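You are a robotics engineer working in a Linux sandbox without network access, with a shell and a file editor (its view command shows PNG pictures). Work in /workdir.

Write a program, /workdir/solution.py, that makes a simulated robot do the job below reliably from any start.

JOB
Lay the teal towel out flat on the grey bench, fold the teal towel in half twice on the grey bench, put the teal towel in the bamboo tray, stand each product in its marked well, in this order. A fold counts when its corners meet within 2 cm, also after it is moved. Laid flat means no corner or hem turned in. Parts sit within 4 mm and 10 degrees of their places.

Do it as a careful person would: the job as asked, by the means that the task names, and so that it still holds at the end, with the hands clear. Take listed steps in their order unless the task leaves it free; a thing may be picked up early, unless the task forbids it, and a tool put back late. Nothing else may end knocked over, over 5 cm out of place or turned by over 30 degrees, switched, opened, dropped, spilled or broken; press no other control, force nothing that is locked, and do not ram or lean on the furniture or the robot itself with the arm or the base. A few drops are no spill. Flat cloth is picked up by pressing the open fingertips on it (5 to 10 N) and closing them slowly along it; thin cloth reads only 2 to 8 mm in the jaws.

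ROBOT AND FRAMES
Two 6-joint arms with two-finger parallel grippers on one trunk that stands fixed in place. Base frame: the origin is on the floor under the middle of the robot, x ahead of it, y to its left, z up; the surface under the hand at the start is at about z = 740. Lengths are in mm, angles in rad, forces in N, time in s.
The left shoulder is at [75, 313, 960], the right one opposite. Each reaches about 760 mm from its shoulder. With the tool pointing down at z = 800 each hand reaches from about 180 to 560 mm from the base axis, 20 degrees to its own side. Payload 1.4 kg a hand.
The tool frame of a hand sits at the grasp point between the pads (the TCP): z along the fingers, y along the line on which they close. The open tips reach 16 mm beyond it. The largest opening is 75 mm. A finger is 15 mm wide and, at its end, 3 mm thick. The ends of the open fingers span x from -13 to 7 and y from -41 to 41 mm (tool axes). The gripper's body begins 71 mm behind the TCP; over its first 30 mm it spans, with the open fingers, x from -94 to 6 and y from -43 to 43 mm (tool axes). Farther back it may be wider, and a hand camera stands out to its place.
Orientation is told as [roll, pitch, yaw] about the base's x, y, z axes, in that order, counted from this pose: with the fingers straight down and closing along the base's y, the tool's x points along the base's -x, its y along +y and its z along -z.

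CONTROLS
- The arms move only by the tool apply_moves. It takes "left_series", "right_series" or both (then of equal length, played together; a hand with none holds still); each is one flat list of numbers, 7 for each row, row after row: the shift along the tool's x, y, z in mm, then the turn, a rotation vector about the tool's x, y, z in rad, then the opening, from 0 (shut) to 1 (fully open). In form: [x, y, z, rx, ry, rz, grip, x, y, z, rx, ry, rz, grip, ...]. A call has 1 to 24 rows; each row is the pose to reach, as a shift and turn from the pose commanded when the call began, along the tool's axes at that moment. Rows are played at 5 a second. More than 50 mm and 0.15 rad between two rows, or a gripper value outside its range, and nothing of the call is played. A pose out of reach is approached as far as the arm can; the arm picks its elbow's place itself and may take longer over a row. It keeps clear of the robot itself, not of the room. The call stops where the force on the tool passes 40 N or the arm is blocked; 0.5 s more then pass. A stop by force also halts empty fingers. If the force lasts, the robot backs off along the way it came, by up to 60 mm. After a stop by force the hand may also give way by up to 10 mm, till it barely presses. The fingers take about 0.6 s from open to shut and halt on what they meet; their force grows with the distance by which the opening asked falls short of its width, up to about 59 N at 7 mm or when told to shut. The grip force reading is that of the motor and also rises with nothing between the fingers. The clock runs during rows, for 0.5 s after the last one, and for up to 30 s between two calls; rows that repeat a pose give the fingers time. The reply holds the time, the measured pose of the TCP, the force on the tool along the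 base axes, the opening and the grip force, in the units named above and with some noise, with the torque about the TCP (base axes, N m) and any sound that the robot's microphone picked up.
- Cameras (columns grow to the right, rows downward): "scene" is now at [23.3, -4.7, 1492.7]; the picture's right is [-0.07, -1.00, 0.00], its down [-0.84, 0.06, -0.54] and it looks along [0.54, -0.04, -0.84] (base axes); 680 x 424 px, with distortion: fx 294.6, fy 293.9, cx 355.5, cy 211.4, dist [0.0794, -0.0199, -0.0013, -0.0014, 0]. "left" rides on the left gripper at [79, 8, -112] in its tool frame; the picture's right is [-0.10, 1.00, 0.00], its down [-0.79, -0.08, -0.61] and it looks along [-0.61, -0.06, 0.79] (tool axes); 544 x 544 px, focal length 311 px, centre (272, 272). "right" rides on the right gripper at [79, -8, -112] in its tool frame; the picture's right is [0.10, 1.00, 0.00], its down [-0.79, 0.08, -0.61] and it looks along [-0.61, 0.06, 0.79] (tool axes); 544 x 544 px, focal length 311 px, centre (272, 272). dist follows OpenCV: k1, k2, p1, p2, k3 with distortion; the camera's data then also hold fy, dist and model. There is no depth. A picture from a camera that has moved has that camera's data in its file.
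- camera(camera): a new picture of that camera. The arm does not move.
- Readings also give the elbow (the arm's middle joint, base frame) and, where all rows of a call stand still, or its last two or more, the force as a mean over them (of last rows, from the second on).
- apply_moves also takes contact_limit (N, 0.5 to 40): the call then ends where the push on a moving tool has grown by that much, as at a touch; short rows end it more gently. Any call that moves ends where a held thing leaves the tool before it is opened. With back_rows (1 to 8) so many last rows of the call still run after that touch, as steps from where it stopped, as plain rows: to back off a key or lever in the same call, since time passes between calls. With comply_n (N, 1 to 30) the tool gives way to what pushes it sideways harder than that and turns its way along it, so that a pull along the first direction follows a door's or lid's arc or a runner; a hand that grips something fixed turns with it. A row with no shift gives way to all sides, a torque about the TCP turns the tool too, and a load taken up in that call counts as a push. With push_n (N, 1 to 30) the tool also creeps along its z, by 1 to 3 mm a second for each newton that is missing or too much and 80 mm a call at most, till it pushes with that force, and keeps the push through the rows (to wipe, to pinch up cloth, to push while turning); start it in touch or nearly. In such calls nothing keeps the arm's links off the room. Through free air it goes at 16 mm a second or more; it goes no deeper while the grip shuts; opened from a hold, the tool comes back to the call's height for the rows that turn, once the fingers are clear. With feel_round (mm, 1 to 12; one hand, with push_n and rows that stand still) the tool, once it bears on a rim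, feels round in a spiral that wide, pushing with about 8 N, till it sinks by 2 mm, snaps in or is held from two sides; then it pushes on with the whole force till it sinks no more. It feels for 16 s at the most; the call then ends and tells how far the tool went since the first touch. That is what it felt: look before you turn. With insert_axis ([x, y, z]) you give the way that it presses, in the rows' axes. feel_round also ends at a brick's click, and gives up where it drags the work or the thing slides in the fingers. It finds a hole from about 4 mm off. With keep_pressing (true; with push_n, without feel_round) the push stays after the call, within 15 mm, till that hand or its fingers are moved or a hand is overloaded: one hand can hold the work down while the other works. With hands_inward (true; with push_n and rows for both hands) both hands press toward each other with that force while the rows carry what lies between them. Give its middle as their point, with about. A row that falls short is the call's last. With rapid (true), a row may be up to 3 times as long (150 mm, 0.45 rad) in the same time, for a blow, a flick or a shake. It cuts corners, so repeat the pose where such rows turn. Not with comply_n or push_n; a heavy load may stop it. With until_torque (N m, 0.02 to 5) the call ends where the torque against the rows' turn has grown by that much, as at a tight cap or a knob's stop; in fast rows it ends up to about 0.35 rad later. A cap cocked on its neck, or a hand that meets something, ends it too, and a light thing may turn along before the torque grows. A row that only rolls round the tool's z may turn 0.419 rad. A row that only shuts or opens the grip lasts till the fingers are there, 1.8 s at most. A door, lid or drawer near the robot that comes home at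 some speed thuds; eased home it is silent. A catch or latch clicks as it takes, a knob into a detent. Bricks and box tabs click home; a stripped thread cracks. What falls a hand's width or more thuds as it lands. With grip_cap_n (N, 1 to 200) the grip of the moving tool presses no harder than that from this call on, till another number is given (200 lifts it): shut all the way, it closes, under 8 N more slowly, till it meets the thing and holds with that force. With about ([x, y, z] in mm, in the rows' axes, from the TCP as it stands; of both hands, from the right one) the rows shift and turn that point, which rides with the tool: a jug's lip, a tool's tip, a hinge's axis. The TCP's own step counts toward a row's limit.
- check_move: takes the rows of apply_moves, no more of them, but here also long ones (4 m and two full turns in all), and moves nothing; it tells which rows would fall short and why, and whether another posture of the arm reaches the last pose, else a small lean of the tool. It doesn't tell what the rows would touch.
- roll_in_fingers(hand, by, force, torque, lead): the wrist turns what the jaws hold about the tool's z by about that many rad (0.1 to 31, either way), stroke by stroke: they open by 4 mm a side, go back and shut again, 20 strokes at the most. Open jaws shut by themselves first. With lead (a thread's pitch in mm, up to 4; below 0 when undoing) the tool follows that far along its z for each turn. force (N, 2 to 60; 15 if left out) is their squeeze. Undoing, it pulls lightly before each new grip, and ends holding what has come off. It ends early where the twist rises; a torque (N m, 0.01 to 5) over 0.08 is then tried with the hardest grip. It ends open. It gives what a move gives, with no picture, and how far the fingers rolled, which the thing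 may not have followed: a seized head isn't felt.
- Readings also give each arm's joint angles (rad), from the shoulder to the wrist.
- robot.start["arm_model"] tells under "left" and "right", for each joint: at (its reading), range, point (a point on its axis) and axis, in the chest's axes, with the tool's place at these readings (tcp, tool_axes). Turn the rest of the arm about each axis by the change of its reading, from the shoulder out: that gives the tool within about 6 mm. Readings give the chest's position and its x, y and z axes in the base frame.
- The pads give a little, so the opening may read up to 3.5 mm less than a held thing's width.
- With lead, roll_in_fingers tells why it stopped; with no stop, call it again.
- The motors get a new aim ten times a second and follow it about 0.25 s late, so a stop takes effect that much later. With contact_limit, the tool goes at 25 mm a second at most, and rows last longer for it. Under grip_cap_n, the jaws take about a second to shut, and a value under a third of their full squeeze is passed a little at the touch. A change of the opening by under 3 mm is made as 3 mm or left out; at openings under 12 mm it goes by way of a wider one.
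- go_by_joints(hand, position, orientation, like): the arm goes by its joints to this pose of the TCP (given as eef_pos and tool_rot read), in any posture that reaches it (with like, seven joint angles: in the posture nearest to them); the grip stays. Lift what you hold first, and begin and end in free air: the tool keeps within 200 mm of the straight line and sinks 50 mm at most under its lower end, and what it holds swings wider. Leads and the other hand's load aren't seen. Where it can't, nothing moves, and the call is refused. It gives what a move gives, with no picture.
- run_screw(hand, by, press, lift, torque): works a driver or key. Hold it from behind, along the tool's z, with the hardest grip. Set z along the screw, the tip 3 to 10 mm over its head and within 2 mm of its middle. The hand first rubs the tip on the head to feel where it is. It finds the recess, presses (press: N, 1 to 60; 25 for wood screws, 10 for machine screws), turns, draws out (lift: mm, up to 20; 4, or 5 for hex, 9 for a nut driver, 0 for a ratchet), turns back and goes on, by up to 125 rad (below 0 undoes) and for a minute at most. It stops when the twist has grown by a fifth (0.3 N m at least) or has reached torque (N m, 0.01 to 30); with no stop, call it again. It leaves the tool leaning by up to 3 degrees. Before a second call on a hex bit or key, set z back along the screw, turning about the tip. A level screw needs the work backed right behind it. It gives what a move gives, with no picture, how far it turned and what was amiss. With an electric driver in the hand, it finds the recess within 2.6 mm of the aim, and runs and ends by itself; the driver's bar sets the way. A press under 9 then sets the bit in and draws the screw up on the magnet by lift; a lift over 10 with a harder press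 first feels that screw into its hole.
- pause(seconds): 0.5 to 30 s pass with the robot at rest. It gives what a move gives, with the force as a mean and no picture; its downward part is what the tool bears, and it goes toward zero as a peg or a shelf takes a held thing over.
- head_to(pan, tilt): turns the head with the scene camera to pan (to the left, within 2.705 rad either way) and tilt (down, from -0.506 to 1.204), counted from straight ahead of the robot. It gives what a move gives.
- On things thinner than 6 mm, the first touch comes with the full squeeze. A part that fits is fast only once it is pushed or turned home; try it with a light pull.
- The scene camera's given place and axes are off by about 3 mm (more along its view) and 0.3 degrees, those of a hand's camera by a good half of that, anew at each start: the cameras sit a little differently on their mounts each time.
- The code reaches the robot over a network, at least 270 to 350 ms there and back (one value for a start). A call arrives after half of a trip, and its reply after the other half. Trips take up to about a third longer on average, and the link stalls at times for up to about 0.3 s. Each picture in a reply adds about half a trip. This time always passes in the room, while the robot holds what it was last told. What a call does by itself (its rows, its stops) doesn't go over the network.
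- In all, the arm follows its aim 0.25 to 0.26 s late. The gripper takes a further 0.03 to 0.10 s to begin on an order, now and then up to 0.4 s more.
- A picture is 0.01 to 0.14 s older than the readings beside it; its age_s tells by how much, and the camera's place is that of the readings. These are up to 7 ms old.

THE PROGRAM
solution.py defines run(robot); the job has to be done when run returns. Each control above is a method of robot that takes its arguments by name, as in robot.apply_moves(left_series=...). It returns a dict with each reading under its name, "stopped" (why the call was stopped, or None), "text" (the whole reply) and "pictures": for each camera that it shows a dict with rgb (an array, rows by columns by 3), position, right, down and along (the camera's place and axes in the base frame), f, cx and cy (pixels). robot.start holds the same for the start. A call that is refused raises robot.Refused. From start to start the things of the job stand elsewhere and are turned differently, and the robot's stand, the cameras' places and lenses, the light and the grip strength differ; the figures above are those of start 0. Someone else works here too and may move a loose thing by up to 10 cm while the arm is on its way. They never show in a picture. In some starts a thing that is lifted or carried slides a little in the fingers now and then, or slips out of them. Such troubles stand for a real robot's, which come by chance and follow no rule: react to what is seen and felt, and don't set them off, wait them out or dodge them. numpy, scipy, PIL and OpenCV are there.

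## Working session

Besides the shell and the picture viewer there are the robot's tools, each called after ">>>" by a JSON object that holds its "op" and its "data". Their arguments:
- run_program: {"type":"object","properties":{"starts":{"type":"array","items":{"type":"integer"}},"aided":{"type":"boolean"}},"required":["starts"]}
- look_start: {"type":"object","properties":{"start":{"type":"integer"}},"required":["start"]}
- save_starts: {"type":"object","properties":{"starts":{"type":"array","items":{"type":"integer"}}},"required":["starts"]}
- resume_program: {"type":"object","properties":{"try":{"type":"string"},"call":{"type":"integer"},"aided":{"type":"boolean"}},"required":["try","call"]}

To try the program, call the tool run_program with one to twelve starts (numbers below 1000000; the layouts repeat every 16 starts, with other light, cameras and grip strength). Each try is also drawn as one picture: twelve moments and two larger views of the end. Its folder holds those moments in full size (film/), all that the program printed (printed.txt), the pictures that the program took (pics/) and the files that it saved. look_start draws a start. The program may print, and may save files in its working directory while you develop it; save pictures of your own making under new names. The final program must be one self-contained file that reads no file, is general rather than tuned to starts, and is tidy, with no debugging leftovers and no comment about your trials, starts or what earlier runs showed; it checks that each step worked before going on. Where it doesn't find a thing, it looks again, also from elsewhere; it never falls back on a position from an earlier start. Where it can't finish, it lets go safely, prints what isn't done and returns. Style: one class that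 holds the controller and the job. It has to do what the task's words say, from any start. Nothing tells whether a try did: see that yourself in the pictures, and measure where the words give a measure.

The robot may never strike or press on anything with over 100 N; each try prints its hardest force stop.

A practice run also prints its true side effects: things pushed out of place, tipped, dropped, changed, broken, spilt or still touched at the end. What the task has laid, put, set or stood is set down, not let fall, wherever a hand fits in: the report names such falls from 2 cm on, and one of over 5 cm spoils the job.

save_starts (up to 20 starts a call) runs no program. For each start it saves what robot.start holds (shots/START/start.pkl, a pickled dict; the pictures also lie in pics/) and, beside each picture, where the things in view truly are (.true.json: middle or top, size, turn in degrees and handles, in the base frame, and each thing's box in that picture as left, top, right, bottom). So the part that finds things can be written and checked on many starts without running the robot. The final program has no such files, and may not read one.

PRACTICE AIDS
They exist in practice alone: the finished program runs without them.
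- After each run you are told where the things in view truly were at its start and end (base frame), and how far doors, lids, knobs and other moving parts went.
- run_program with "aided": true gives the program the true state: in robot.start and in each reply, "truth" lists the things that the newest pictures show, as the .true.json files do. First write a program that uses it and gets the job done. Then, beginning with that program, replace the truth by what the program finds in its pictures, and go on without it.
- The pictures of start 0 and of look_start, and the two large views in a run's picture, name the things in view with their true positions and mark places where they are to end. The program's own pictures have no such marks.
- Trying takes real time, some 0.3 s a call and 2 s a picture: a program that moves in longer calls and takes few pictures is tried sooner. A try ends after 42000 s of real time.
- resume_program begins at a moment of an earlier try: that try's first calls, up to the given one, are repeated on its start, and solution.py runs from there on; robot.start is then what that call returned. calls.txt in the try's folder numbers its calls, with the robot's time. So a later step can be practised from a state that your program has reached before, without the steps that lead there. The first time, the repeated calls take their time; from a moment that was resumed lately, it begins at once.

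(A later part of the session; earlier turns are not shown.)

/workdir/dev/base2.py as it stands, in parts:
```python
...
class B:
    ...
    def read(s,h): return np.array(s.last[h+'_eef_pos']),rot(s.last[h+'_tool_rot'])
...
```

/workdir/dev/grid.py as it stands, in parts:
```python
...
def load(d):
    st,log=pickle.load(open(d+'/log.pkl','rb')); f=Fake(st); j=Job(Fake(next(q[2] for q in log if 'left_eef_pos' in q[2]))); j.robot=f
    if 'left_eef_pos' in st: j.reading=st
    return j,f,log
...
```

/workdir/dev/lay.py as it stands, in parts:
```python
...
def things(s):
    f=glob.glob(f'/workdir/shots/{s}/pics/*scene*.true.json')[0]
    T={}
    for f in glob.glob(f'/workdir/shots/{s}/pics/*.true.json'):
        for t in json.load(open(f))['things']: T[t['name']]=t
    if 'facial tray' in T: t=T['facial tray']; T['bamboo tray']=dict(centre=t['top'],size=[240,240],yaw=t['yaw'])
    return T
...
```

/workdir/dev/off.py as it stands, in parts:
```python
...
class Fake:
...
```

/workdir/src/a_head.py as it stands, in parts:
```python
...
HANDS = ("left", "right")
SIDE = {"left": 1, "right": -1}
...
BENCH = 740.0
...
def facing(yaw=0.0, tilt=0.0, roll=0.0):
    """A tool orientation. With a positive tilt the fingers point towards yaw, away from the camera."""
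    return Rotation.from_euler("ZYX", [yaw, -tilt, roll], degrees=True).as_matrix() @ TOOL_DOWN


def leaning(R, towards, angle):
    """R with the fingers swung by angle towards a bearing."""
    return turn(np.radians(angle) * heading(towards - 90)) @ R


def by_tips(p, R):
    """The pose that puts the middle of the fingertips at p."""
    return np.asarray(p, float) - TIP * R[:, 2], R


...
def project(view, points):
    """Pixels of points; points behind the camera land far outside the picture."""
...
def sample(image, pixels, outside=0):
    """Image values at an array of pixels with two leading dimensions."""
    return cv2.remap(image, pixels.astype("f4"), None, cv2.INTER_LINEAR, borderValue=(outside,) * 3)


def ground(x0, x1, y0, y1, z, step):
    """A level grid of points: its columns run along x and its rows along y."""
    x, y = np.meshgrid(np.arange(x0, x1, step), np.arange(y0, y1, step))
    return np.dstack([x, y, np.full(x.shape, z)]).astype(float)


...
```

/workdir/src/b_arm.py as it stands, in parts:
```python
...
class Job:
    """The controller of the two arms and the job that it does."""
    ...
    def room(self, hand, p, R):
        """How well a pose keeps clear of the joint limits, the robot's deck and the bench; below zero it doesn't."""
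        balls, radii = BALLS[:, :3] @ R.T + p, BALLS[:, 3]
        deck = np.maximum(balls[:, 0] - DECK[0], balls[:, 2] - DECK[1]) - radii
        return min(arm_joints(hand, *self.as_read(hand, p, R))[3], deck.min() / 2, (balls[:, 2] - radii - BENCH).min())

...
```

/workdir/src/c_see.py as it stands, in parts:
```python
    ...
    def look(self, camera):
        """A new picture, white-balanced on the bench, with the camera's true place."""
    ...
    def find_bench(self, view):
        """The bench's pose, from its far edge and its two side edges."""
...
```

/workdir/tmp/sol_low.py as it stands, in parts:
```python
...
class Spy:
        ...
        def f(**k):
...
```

View /workdir/tmp/a.png

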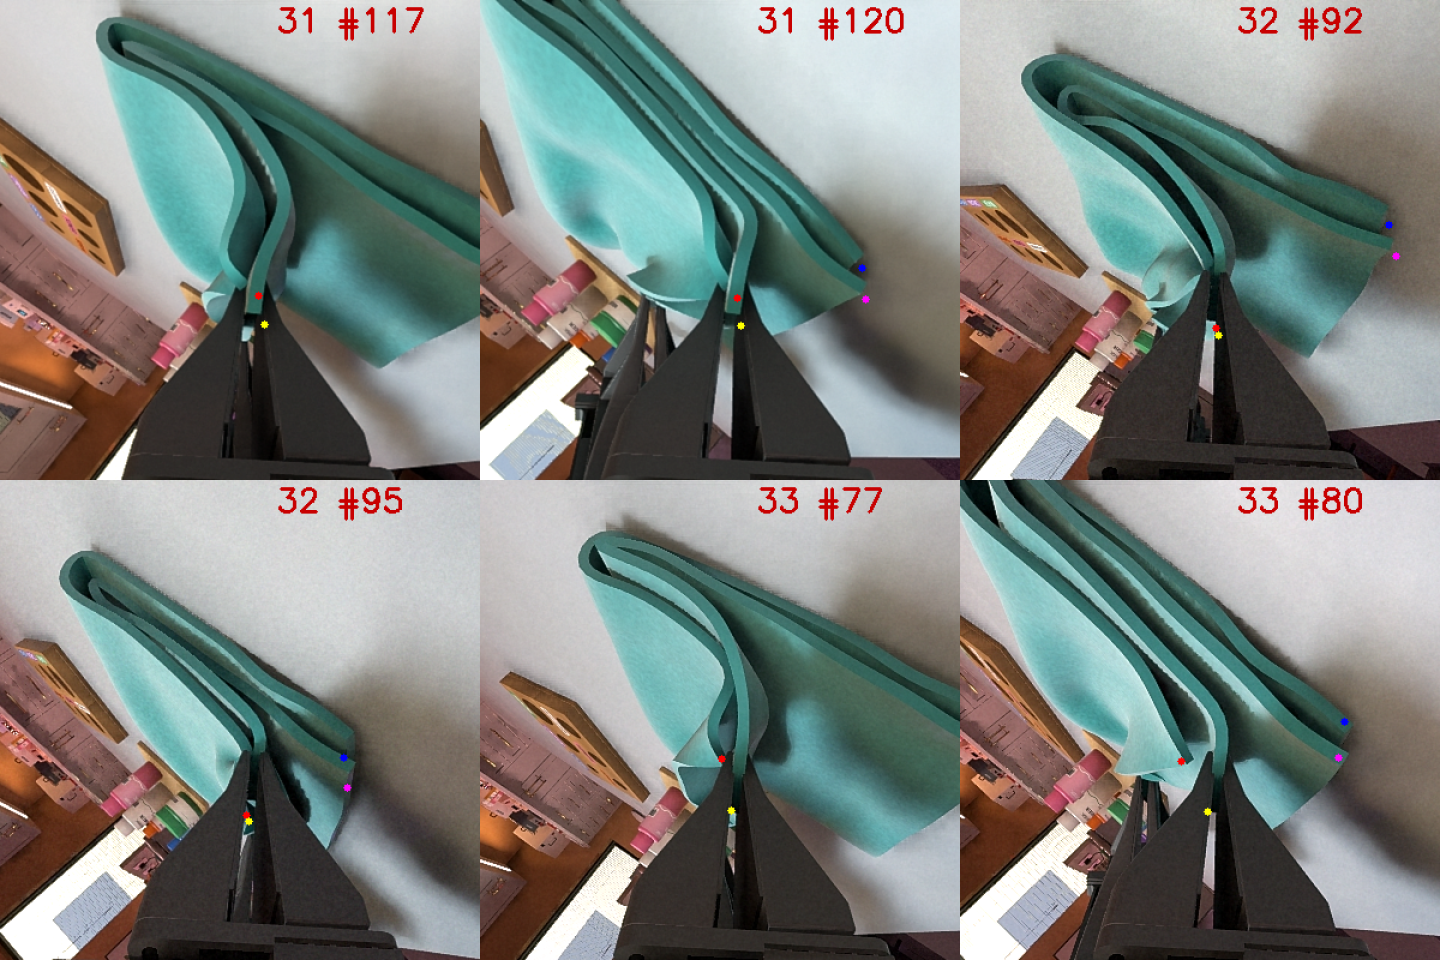

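```bash
cd /workdir && python3 - <<'E'
exec(open('/workdir/dev/off.py').read())
j=Job.__new__(Job); j.errors={h:np.zeros(10) for h in HANDS}
for lane in (-90,-60,65):
  for x in (485,500,520):
    o=[]
    for h in HANDS:
      for tilt in (25,35,45):
        ok=[r for r in range(-10,41,2) if j.room(h,*by_tips((x,lane+58*SIDE[h],742),leaning(facing(-90*SIDE[h],tilt),180,r)))>3]
        o.append(f"{h[0]}{tilt}:{max(ok) if ok else None}")
    print(lane,x,*o)
for s in range(16):
    st=pickle.load(open(f'/workdir/shots/{s}/start.pkl','rb')); f=Fake(st); j=Job(f); f.nxt=st
    v=j.look('scene'); j.things['bench']=j.find_bench(v); o=[]
    for far in (520,565):
        grid = ground(200, far, -500, 450, BENCH + 8, 2); px=project(v,grid); red, green, blue = np.moveaxis(sample(v["rgb"], px), -1, 0)
        taken = (red > 1.5 * blue + 0.1) & (sample(v["clear"], px) > 0.99)
        ys = np.r_[-500, grid[taken.sum(1) > 2, 0, 1], 450]; w=(np.diff(ys) * (ys[:-1] < j.things["bench"][1]) * (ys[1:] > j.things["bench"][1])).argmax(); o.append((int(ys[w]),int(ys[w+1])))
    print(s,*o,end=' | ')
E
```

```text
-90 485 l25:4 l35:12 l45:18 r25:20 r35:22 r45:24
-90 500 l25:2 l35:8 l45:14 r25:16 r35:18 r45:20
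-90 520 l25:-4 l35:4 l45:10 r25:12 r35:14 r45:16
-60 485 l25:8 l35:14 l45:20 r25:18 r35:22 r45:24
-60 500 l25:6 l35:10 l45:16 r25:14 r35:18 r45:20
-60 520 l25:0 l35:6 l45:12 r25:10 r35:14 r45:16
65 485 l25:18 l35:22 l45:24 r25:8 r35:14 r45:20
65 500 l25:16 l35:18 l45:20 r25:4 r35:10 r45:16
65 520 l25:10 l35:14 l45:16 r25:0 r35:6 r45:12
0 (-268, 162) (-268, 162) | 1 (-222, 152) (-222, 152) | 2 (-218, 130) (-218, 130) | 3 (-278, 174) (-278, 70) | 4 (-312, 122) (-312, 122) | 5 (-312, 116) (-312, 116) | 6 (-260, 146) (-260, 128) | 7 (-300, 114) (-300, 114) | 8 (-252, 156) (-252, 156) | 9 (-296, 110) (-296, 56) | 10 (-308, 148) (-308, 148) | 11 (-216, 150) (-216, 84) | 12 (-308, -306) (-308, -306) | 13 (-120, 240) (-120, 240) | 14 (-328, 174) (-328, 174) | 15 (-298, 150) (-298, 150) | 
```

```bash
cd /workdir && wc -l src/*.py dev/*.py && cat src/a_head.py src/b_arm.py
```

```text
   200 src/a_head.py
   161 src/b_arm.py
   260 src/c_see.py
    79 src/d_towel.py
   286 src/e_cloth.py
    78 dev/base.py
   125 dev/base2.py
    15 dev/build.py
    65 dev/caddy.py
     9 dev/clear.py
    49 dev/dbg.py
    21 dev/e1.py
    16 dev/e2.py
    10 dev/e3.py
    11 dev/e4.py
    17 dev/e5.py
    15 dev/e6.py
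    16 dev/e7.py
    13 dev/ends.py
    20 dev/geo.py
    27 dev/grid.py
    11 dev/hands.py
    29 dev/kin.py
    11 dev/lay.py
    19 dev/mont.py
    24 dev/off.py
    14 dev/rolls.py
    16 dev/seq.py
    16 dev/tabs.py
    12 dev/top.py
    10 dev/wlog.py
    26 dev/x1.py
    30 dev/x10.py
    23 dev/x11.py
    22 dev/x2.py
    12 dev/x3.py
    14 dev/x4.py
    27 dev/x5.py
    15 dev/x6.py
    10 dev/x7.py
    23 dev/x8.py
    14 dev/x9.py
    13 dev/zoom.py
  1884 total
"""Lay the towel flat, fold it twice, put it in the tray and stand the products in the caddy.

Lengths are in mm and angles in degrees, unless a name or comment says otherwise. A pose is a pair
(position, rotation matrix) in the base frame. The job thinks in true poses: the arms' joint offsets
are measured with the cameras first, and every command and reading is corrected for them.
"""
from itertools import product

import cv2
import numpy as np
from scipy.ndimage import gaussian_filter1d, minimum_filter1d
from scipy.spatial.transform import Rotation

HANDS = ("left", "right")
SIDE = {"left": 1, "right": -1}
UP = np.array([0.0, 0.0, 1.0])
TOOL_DOWN = np.diag([-1.0, 1.0, -1.0])
TIP = 16.0          # the fingertips reach this far beyond the TCP
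OPEN = 75.0
BENCH = 740.0
CLOTH = 745.0       # the top of one layer of towel
SAFE = 890.0        # a TCP this high passes over the tallest product
DECK = (155, 865)   # the robot's own deck ends at this x and this z
TOWEL = 315.0
CADDY_TOP = 760.0
WOOD = np.array([0.80, 0.56, 0.31])  # colours are relative to the bench's grey

# Balls (x, y, z, radius) in the tool frame that cover the camera, the wrist and the gripper's body.
BALLS = np.array([[92, 0, -115, 20], [-44, 0, -166, 42], [-44, 0, -110, 42],
                  [-5, 28, -80, 18], [-5, -28, -80, 18], [-85, 28, -80, 18], [-85, -28, -80, 18]])

# By the number of layers: where a corner is pinched (along and across), the opening, the fingers' roll and least tilt.
PINCHES = {1: (19, 16, 42, 5, 0), 2: (15, 17, 52, 10, 35), 4: (20, 42, 60, 15, 0)}
# By the number of layers and the hand: how far short of the near corner the hand lets go, and how far inwards.
# The first fold is laid a little askew, as the outer layer loses that much on its longer way round the second.
FOLDS = {1: {"right": (32, 10), "left": (31, -11)}, 2: {"right": (28, -6), "left": (28, -3)}}

# Each product's well in the caddy's frame (x, y, radius) and the colour of the well's label.
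WELLS = {
    "cleanser": (-64, 38.3, 17.2, (1.12, 1.06, 1.00)),
    "toner": (0, 38.3, 15.2, (0.95, 0.42, 0.52)),
    "serum": (64, 38.3, 13.2, (0.95, 0.40, 0.12)),
    "mask": (-64, -23.9, 22.2, (0.35, 0.75, 0.45)),
    "cream": (0, -23.9, 19.2, (0.60, 0.37, 0.72)),
    "eye gel": (64, -23.9, 10.7, (0.30, 0.45, 0.75)),
}


# ------------------------------------------------------------------ geometry

def heading(angle):
    return np.array([np.cos(np.radians(angle)), np.sin(np.radians(angle)), 0.0])


def bearing(v):
    return np.degrees(np.arctan2(v[1], v[0]))


def unit(v):
    return v / np.maximum(np.linalg.norm(v, axis=-1, keepdims=True), 1e-9)


def at_height(p, z):
    return np.array([p[0], p[1], z], float)


def turn(vector):
    return Rotation.from_rotvec(vector).as_matrix()


def rotvec(R):
    return Rotation.from_matrix(R).as_rotvec()


def wrapped(angle):
    return (angle + 180) % 360 - 180


def facing(yaw=0.0, tilt=0.0, roll=0.0):
    """A tool orientation. With a positive tilt the fingers point towards yaw, away from the camera."""
    return Rotation.from_euler("ZYX", [yaw, -tilt, roll], degrees=True).as_matrix() @ TOOL_DOWN


def leaning(R, towards, angle):
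    """R with the fingers swung by angle towards a bearing."""
    return turn(np.radians(angle) * heading(towards - 90)) @ R


def by_tips(p, R):
    """The pose that puts the middle of the fingertips at p."""
    return np.asarray(p, float) - TIP * R[:, 2], R


def arm_base(hand):
    return np.array([60.0, 300.0 * SIDE[hand], 960.0])


def arm_joints(hand, p, R):
    """A point on each joint's axis, the axes, the share of each of the arm's ten errors (six offsets and
    four gains) in each joint's angle, and the angle that is left to the nearest joint limit."""
    base = arm_base(hand)
    wrist = p - 166.5 * R[:, 2] - 44.3 * R[:, 0]
    out = heading(bearing(wrist - base))
    across = np.cross(UP, out)
    pitch = np.arctan2(R[:, 2] @ out, R[2, 2]) % (2 * np.pi)
    link = out * np.sin(pitch) + UP * np.cos(pitch)
    shoulder, knuckle = base + 20 * out, wrist - 73.8 * link
    span = knuckle - shoulder
    bend = np.arccos(np.clip((span @ span - 264 ** 2 - 252.2 ** 2) / (2 * 264 * 252.2), -1, 1))
    lift = np.arctan2(span @ out, span[2]) - np.arctan2(252.2 * np.sin(bend), 264 + 252.2 * np.cos(bend))
    elbow = shoulder + 264 * (out * np.sin(lift) + UP * np.cos(lift))
    normal = np.cross(across, link)
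    roll = np.arctan2(R[:, 0] @ np.cross(R[:, 2], normal), R[:, 0] @ normal)
    spare = min(1.536 - abs(pitch - lift - bend - 0.24), 2.06 - abs(roll), 2.8 - bend,
                (510 - np.linalg.norm(span)) / 150)
    gains = np.eye(6, 4) * [np.arctan2(out[1], out[0]), lift - 0.6, bend - 1.5, pitch - lift - bend - 0.8]
    return (np.array([base, shoulder, elbow, knuckle, wrist, wrist]),
            np.array([UP, across, across, across, -normal, R[:, 2]]), np.c_[np.eye(6), gains], np.degrees(spare))


def wrist_balls(hand, p, R):
    """Balls (x, y, z, radius) that cover the hand, the wrist and its motors."""
    pivots, axes, _, _ = arm_joints(hand, p, R)
    return np.r_[np.c_[BALLS[:, :3] @ R.T + p, BALLS[:, 3]],
                 [[*(pivots[4] + 72 * axes[4]), 40], [*pivots[3], 45], [*(0.7 * pivots[3] + 0.3 * pivots[2]), 40]]]


def project(view, points):
    """Pixels of points; points behind the camera land far outside the picture."""
    x, y, z = np.moveaxis((np.asarray(points, float) - view["eye"]) @ view["axes"], -1, 0)
    x, y = (np.where(z > 10, v / np.maximum(z, 10), 9).clip(-2, 2) for v in (x, y))
    k1, k2, p1, p2 = view["dist"][:4]
    r = x * x + y * y
    s = 1 + k1 * r + k2 * r * np.minimum(r, 2.5)
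    return np.stack([x * s + 2 * p1 * x * y + p2 * (r + 2 * x * x),
                     y * s + 2 * p2 * x * y + p1 * (r + 2 * y * y)], -1) * view["focal"] + view["centre"]


def locate(view, pixels, z):
    """The points at height z that show at these pixels."""
    aim = (np.asarray(pixels, float) - view["centre"]) / view["focal"]
    ray = aim.copy()
    for _ in range(8):
        points = view["eye"] + 100 * np.concatenate([ray, np.ones_like(ray[..., :1])], -1) @ view["axes"].T
        ray += aim - (project(view, points) - view["centre"]) / view["focal"]
    rays = points - view["eye"]
    return view["eye"] + rays * ((z - view["eye"][2]) / np.minimum(rays[..., 2], -1e-6))[..., None]


def sample(image, pixels, outside=0):
    """Image values at an array of pixels with two leading dimensions."""
    return cv2.remap(image, pixels.astype("f4"), None, cv2.INTER_LINEAR, borderValue=(outside,) * 3)


def ground(x0, x1, y0, y1, z, step):
    """A level grid of points: its columns run along x and its rows along y."""
    x, y = np.meshgrid(np.arange(x0, x1, step), np.arange(y0, y1, step))
    return np.dstack([x, y, np.full(x.shape, z)]).astype(float)


def placed(pose, points):
    """Points of a thing's own frame in the base frame; its pose is (x, y, yaw)."""
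    return np.asarray(points, float) @ turn(np.radians(pose[2]) * UP).T + at_height(pose, 0)


# ------------------------------------------------------------------ edge models
# An edge model is a list of (candidates, normal, contrast, coarse). Of the candidate points the one that lies
# outermost in a picture makes the edge; contrast weighs the colour step that is met going along the normal.

def box_edges(half, profile, contrast, spacing, margin, coarse=True, centre=(0, 0), sides=(0, 90, 180, 270)):
    edges = []
    for angle in sides:
        normal, along = heading(angle), heading(angle + 90)
        reach, length = abs(normal[:2] @ half), abs(along[:2] @ half) - margin
        for t in np.linspace(-length, length, max(3, int(2 * length / spacing))):
            points = [at_height(centre, z) + (reach + out) * normal + t * along for out, z in profile]
            edges.append(((points * 3)[:3], normal, contrast, coarse))
    return edges


def caddy_edges():
    edges = box_edges((100, 65), [(0, BENCH), (0, CADDY_TOP)], (-0.6, 0, 1), 8, 6)
    for x, y, radius, colour in WELLS.values():
        for normal in map(heading, range(0, 360, 12)):
            edges.append(([(x, y, CADDY_TOP) + radius * normal] * 3, normal, (1, 0.7, 0.3), False))
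        edges += box_edges((25.2, 5.8), [(0, CADDY_TOP)], unit(WOOD - colour), 6, 3, False, (x, label_row(y)))
    return edges


def label_row(well_y):
    return 13.8 if well_y > 0 else -54.9


EDGES = {name: [np.array(column) for column in zip(*edges)] for name, edges in {
    "bench": box_edges((425, 596), [(0, BENCH)], (-0.3, -0.3, -0.3), 12, 15),
    "tray": box_edges((120, 120), [(0, BENCH), (0, BENCH + 20), (-2, BENCH + 22)], (-0.6, 0, 1), 8, 16),
    "caddy": caddy_edges(),
}.items()}
FURNITURE = list(EDGES)


class Unfinished(Exception):
    """A step of the job can't be completed."""


class Job:
    """The controller of the two arms and the job that it does."""

    def __init__(self, robot):
        self.robot = robot
        self.reading = robot.start
        self.errors = {hand: np.zeros(10) for hand in HANDS}  # of the joints' readings, see arm_joints
        self.mounts = {camera: np.zeros(6) for camera in HANDS + ("scene",)}
        self.sent = {hand: self.read_pose(hand) for hand in HANDS}  # the commanded poses, in the readings' terms
        self.opening = {hand: OPEN for hand in HANDS}
        self.things = {}    # name: (x, y, yaw)
        self.products = {}  # name: (foot, axis), as last seen
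        self.lane = 0.0     # y of the middle of the free strip of bench in front of the robot

    # -------------------------------------------------------------- poses

    def read_pose(self, hand):
        angles = self.reading[hand + "_tool_rot"]
        return np.array(self.reading[hand + "_eef_pos"]), Rotation.from_euler("xyz", angles).as_matrix() @ TOOL_DOWN

    def true_pose(self, hand, p, R):
        """Where the tool truly is when it reads as (p, R)."""
        pivots, axes, shares, _ = arm_joints(hand, p, R)
        for pivot, swing in zip(pivots[::-1], turn(axes * (shares @ self.errors[hand])[:, None])[::-1]):
            p, R = pivot + swing @ (p - pivot), swing @ R
        return p, R

    def as_read(self, hand, p, R):
        """How the tool reads when it truly is at (p, R)."""
        read_p, read_R = p, R
        for _ in range(4):
            true_p, true_R = self.true_pose(hand, read_p, read_R)
            read_p, read_R = read_p + p - true_p, turn(rotvec(R @ true_R.T @ read_R))
        return read_p, read_R

    def pose(self, hand):
        return self.true_pose(hand, *self.read_pose(hand))

    def aim(self, hand, shift=(0, 0, 0)):
        """The commanded pose, shifted."""
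        p, R = self.true_pose(hand, *self.sent[hand])
        return p + shift, R

    def tips(self, hand):
        p, R = self.pose(hand)
        return p + TIP * R[:, 2]

    def gap(self, hand):
        return self.reading[hand + "_finger_gap"]

    def room(self, hand, p, R):
        """How well a pose keeps clear of the joint limits, the robot's deck and the bench; below zero it doesn't."""
        balls, radii = BALLS[:, :3] @ R.T + p, BALLS[:, 3]
        deck = np.maximum(balls[:, 0] - DECK[0], balls[:, 2] - DECK[1]) - radii
        return min(arm_joints(hand, *self.as_read(hand, p, R))[3], deck.min() / 2, (balls[:, 2] - radii - BENCH).min())

    def eased(self, hand, tips, R):
        """The pose with the fingertips at tips and, of the orientations near R that have room, the nearest."""
        out = bearing(np.asarray(tips) - arm_base(hand))
        best = (-np.inf, None)
        for twist, lean in sorted(product((0, 6, -6, 12, -12, 20, -20), (0, 7, -7, 14, -14, 21, 28, 36, 45)),
                                  key=np.linalg.norm):
            pose = by_tips(tips, leaning(turn(np.radians(twist) * UP) @ R, out, lean))
            room = self.room(hand, *pose)
            if room > 3:
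                return pose
            best = max(best, (room, pose), key=lambda option: option[0])
        return best[1]

    def station(self, spots):
        """Poses for the hands' (fingertips, orientation): eased, and leaning inwards if the wrists would meet."""
        for lean in range(0, 36, 5):
            middle = np.mean([tips for tips, _ in spots.values()], 0)
            poses = {hand: self.eased(hand, tips, leaning(R, bearing(middle - tips), lean))
                     for hand, (tips, R) in spots.items()}
            if len(poses) == 1:
                break
            a, b = (wrist_balls(hand, *self.as_read(hand, *pose)) for hand, pose in poses.items())
            if (np.linalg.norm(a[:, None, :3] - b[:, :3], axis=2) - a[:, 3:] - b[:, 3]).min() > 35:
                break
        return poses

    # -------------------------------------------------------------- moving

    def play(self, rows, **options):
        """Play each hand's rows of (position, rotation, opening in mm). Tells whether they all ran."""
        for first in range(0, len(next(iter(rows.values()))), 24):
            series = {}
            for hand, own in rows.items():
                origin, frame = self.sent[hand]
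                numbers = series[hand + "_series"] = []
                for p, R, self.opening[hand] in own[first:first + 24]:
                    p, R = self.sent[hand] = self.as_read(hand, p, R)
                    numbers += np.r_[(p - origin) @ frame, rotvec(frame.T @ R), self.opening[hand] / OPEN].tolist()
            self.reading = self.robot.apply_moves(**series, **options)
            ran = not self.reading["stopped"] and "out of reach" not in self.reading["text"]
            if not ran or "push_n" in options:
                self.sent.update({hand: self.read_pose(hand) for hand in rows})
            if not ran:
                return False
        return True

    def move(self, paths, step=40, opening=None, rest=1, **options):
        """Move the hands together, each through its list of poses, in rows of at most step mm."""
        rows = {hand: [self.aim(hand)] for hand in paths}
        for poses in zip(*paths.values()):
            legs = {hand: (*rows[hand][-1], p - rows[hand][-1][0], rotvec(R @ rows[hand][-1][1].T))
                    for hand, (p, R) in zip(paths, poses)}
            count = 1 + int(max(max(np.linalg.norm(shift) / step, np.linalg.norm(swing) / 0.13)
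                                for _, _, shift, swing in legs.values()))
            for hand, (p, R, shift, swing) in legs.items():
                rows[hand] += [(p + shift * i / count, turn(swing * i / count) @ R) for i in range(1, count + 1)]
        return self.play({hand: [(*pose, self.opening[hand] if opening is None else opening)
                                 for pose in own[1:] + own[-1:] * rest] for hand, own in rows.items()}, **options)

    def shift(self, hands, by, **options):
        return self.move({hand: [self.aim(hand, by)] for hand in hands}, **options)

    def carry(self, stations, **options):
        """Move through stations, each the (fingertips, orientation) of every hand that moves."""
        poses = [self.station(spots) for spots in stations]
        return self.move({hand: [pose[hand] for pose in poses] for hand in poses[0]}, **options)

    def travel(self, poses, **options):
        """Take the hands to these poses by a way that passes over everything on the bench. Where the arms are
        stopped, they back away from the robot and from each other and try again."""
        for _ in range(3):
            stations = [{} for _ in range(6)]
            for hand, (p, R) in poses.items():
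                start, start_R = self.aim(hand)
                start, end = start + TIP * start_R[:, 2], p + TIP * R[:, 2]
                for station, share in zip(stations, np.linspace(0, 1, 5)):
                    tips = start + share * (end - start)
                    station[hand] = (at_height(tips, max(tips[2], SAFE - TIP)),
                                     turn(share * rotvec(R @ start_R.T)) @ start_R)
                stations[-1][hand] = end, R
            if self.carry(stations, **options) or all(np.linalg.norm(self.pose(hand)[0] - p) < 20
                                                      for hand, (p, _) in poses.items()):
                return True
            for hand in poses:
                ahead = np.clip(340 - self.pose(hand)[0][0], -30, 45)
                self.shift([hand], (ahead, 15 * SIDE[hand], 25), step=15)
        return False

    def easy(self, hand, p):
        """A comfortable pose at p."""
        out = p - arm_base(hand)
        return np.asarray(p, float), facing(bearing(out), np.clip((np.hypot(*out[:2]) - 380) / 5, 0, 60))

    def park(self, hands=HANDS):
        """Move the hands out of the scene camera's view of the bench."""
        places = {hand: np.array([260, 470 * SIDE[hand], 960]) for hand in hands}
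        poses = {hand: (p, facing()) for hand, p in places.items() if np.linalg.norm(self.pose(hand)[0] - p) > 20}
        if poses:
            self.travel(poses, step=46)
```

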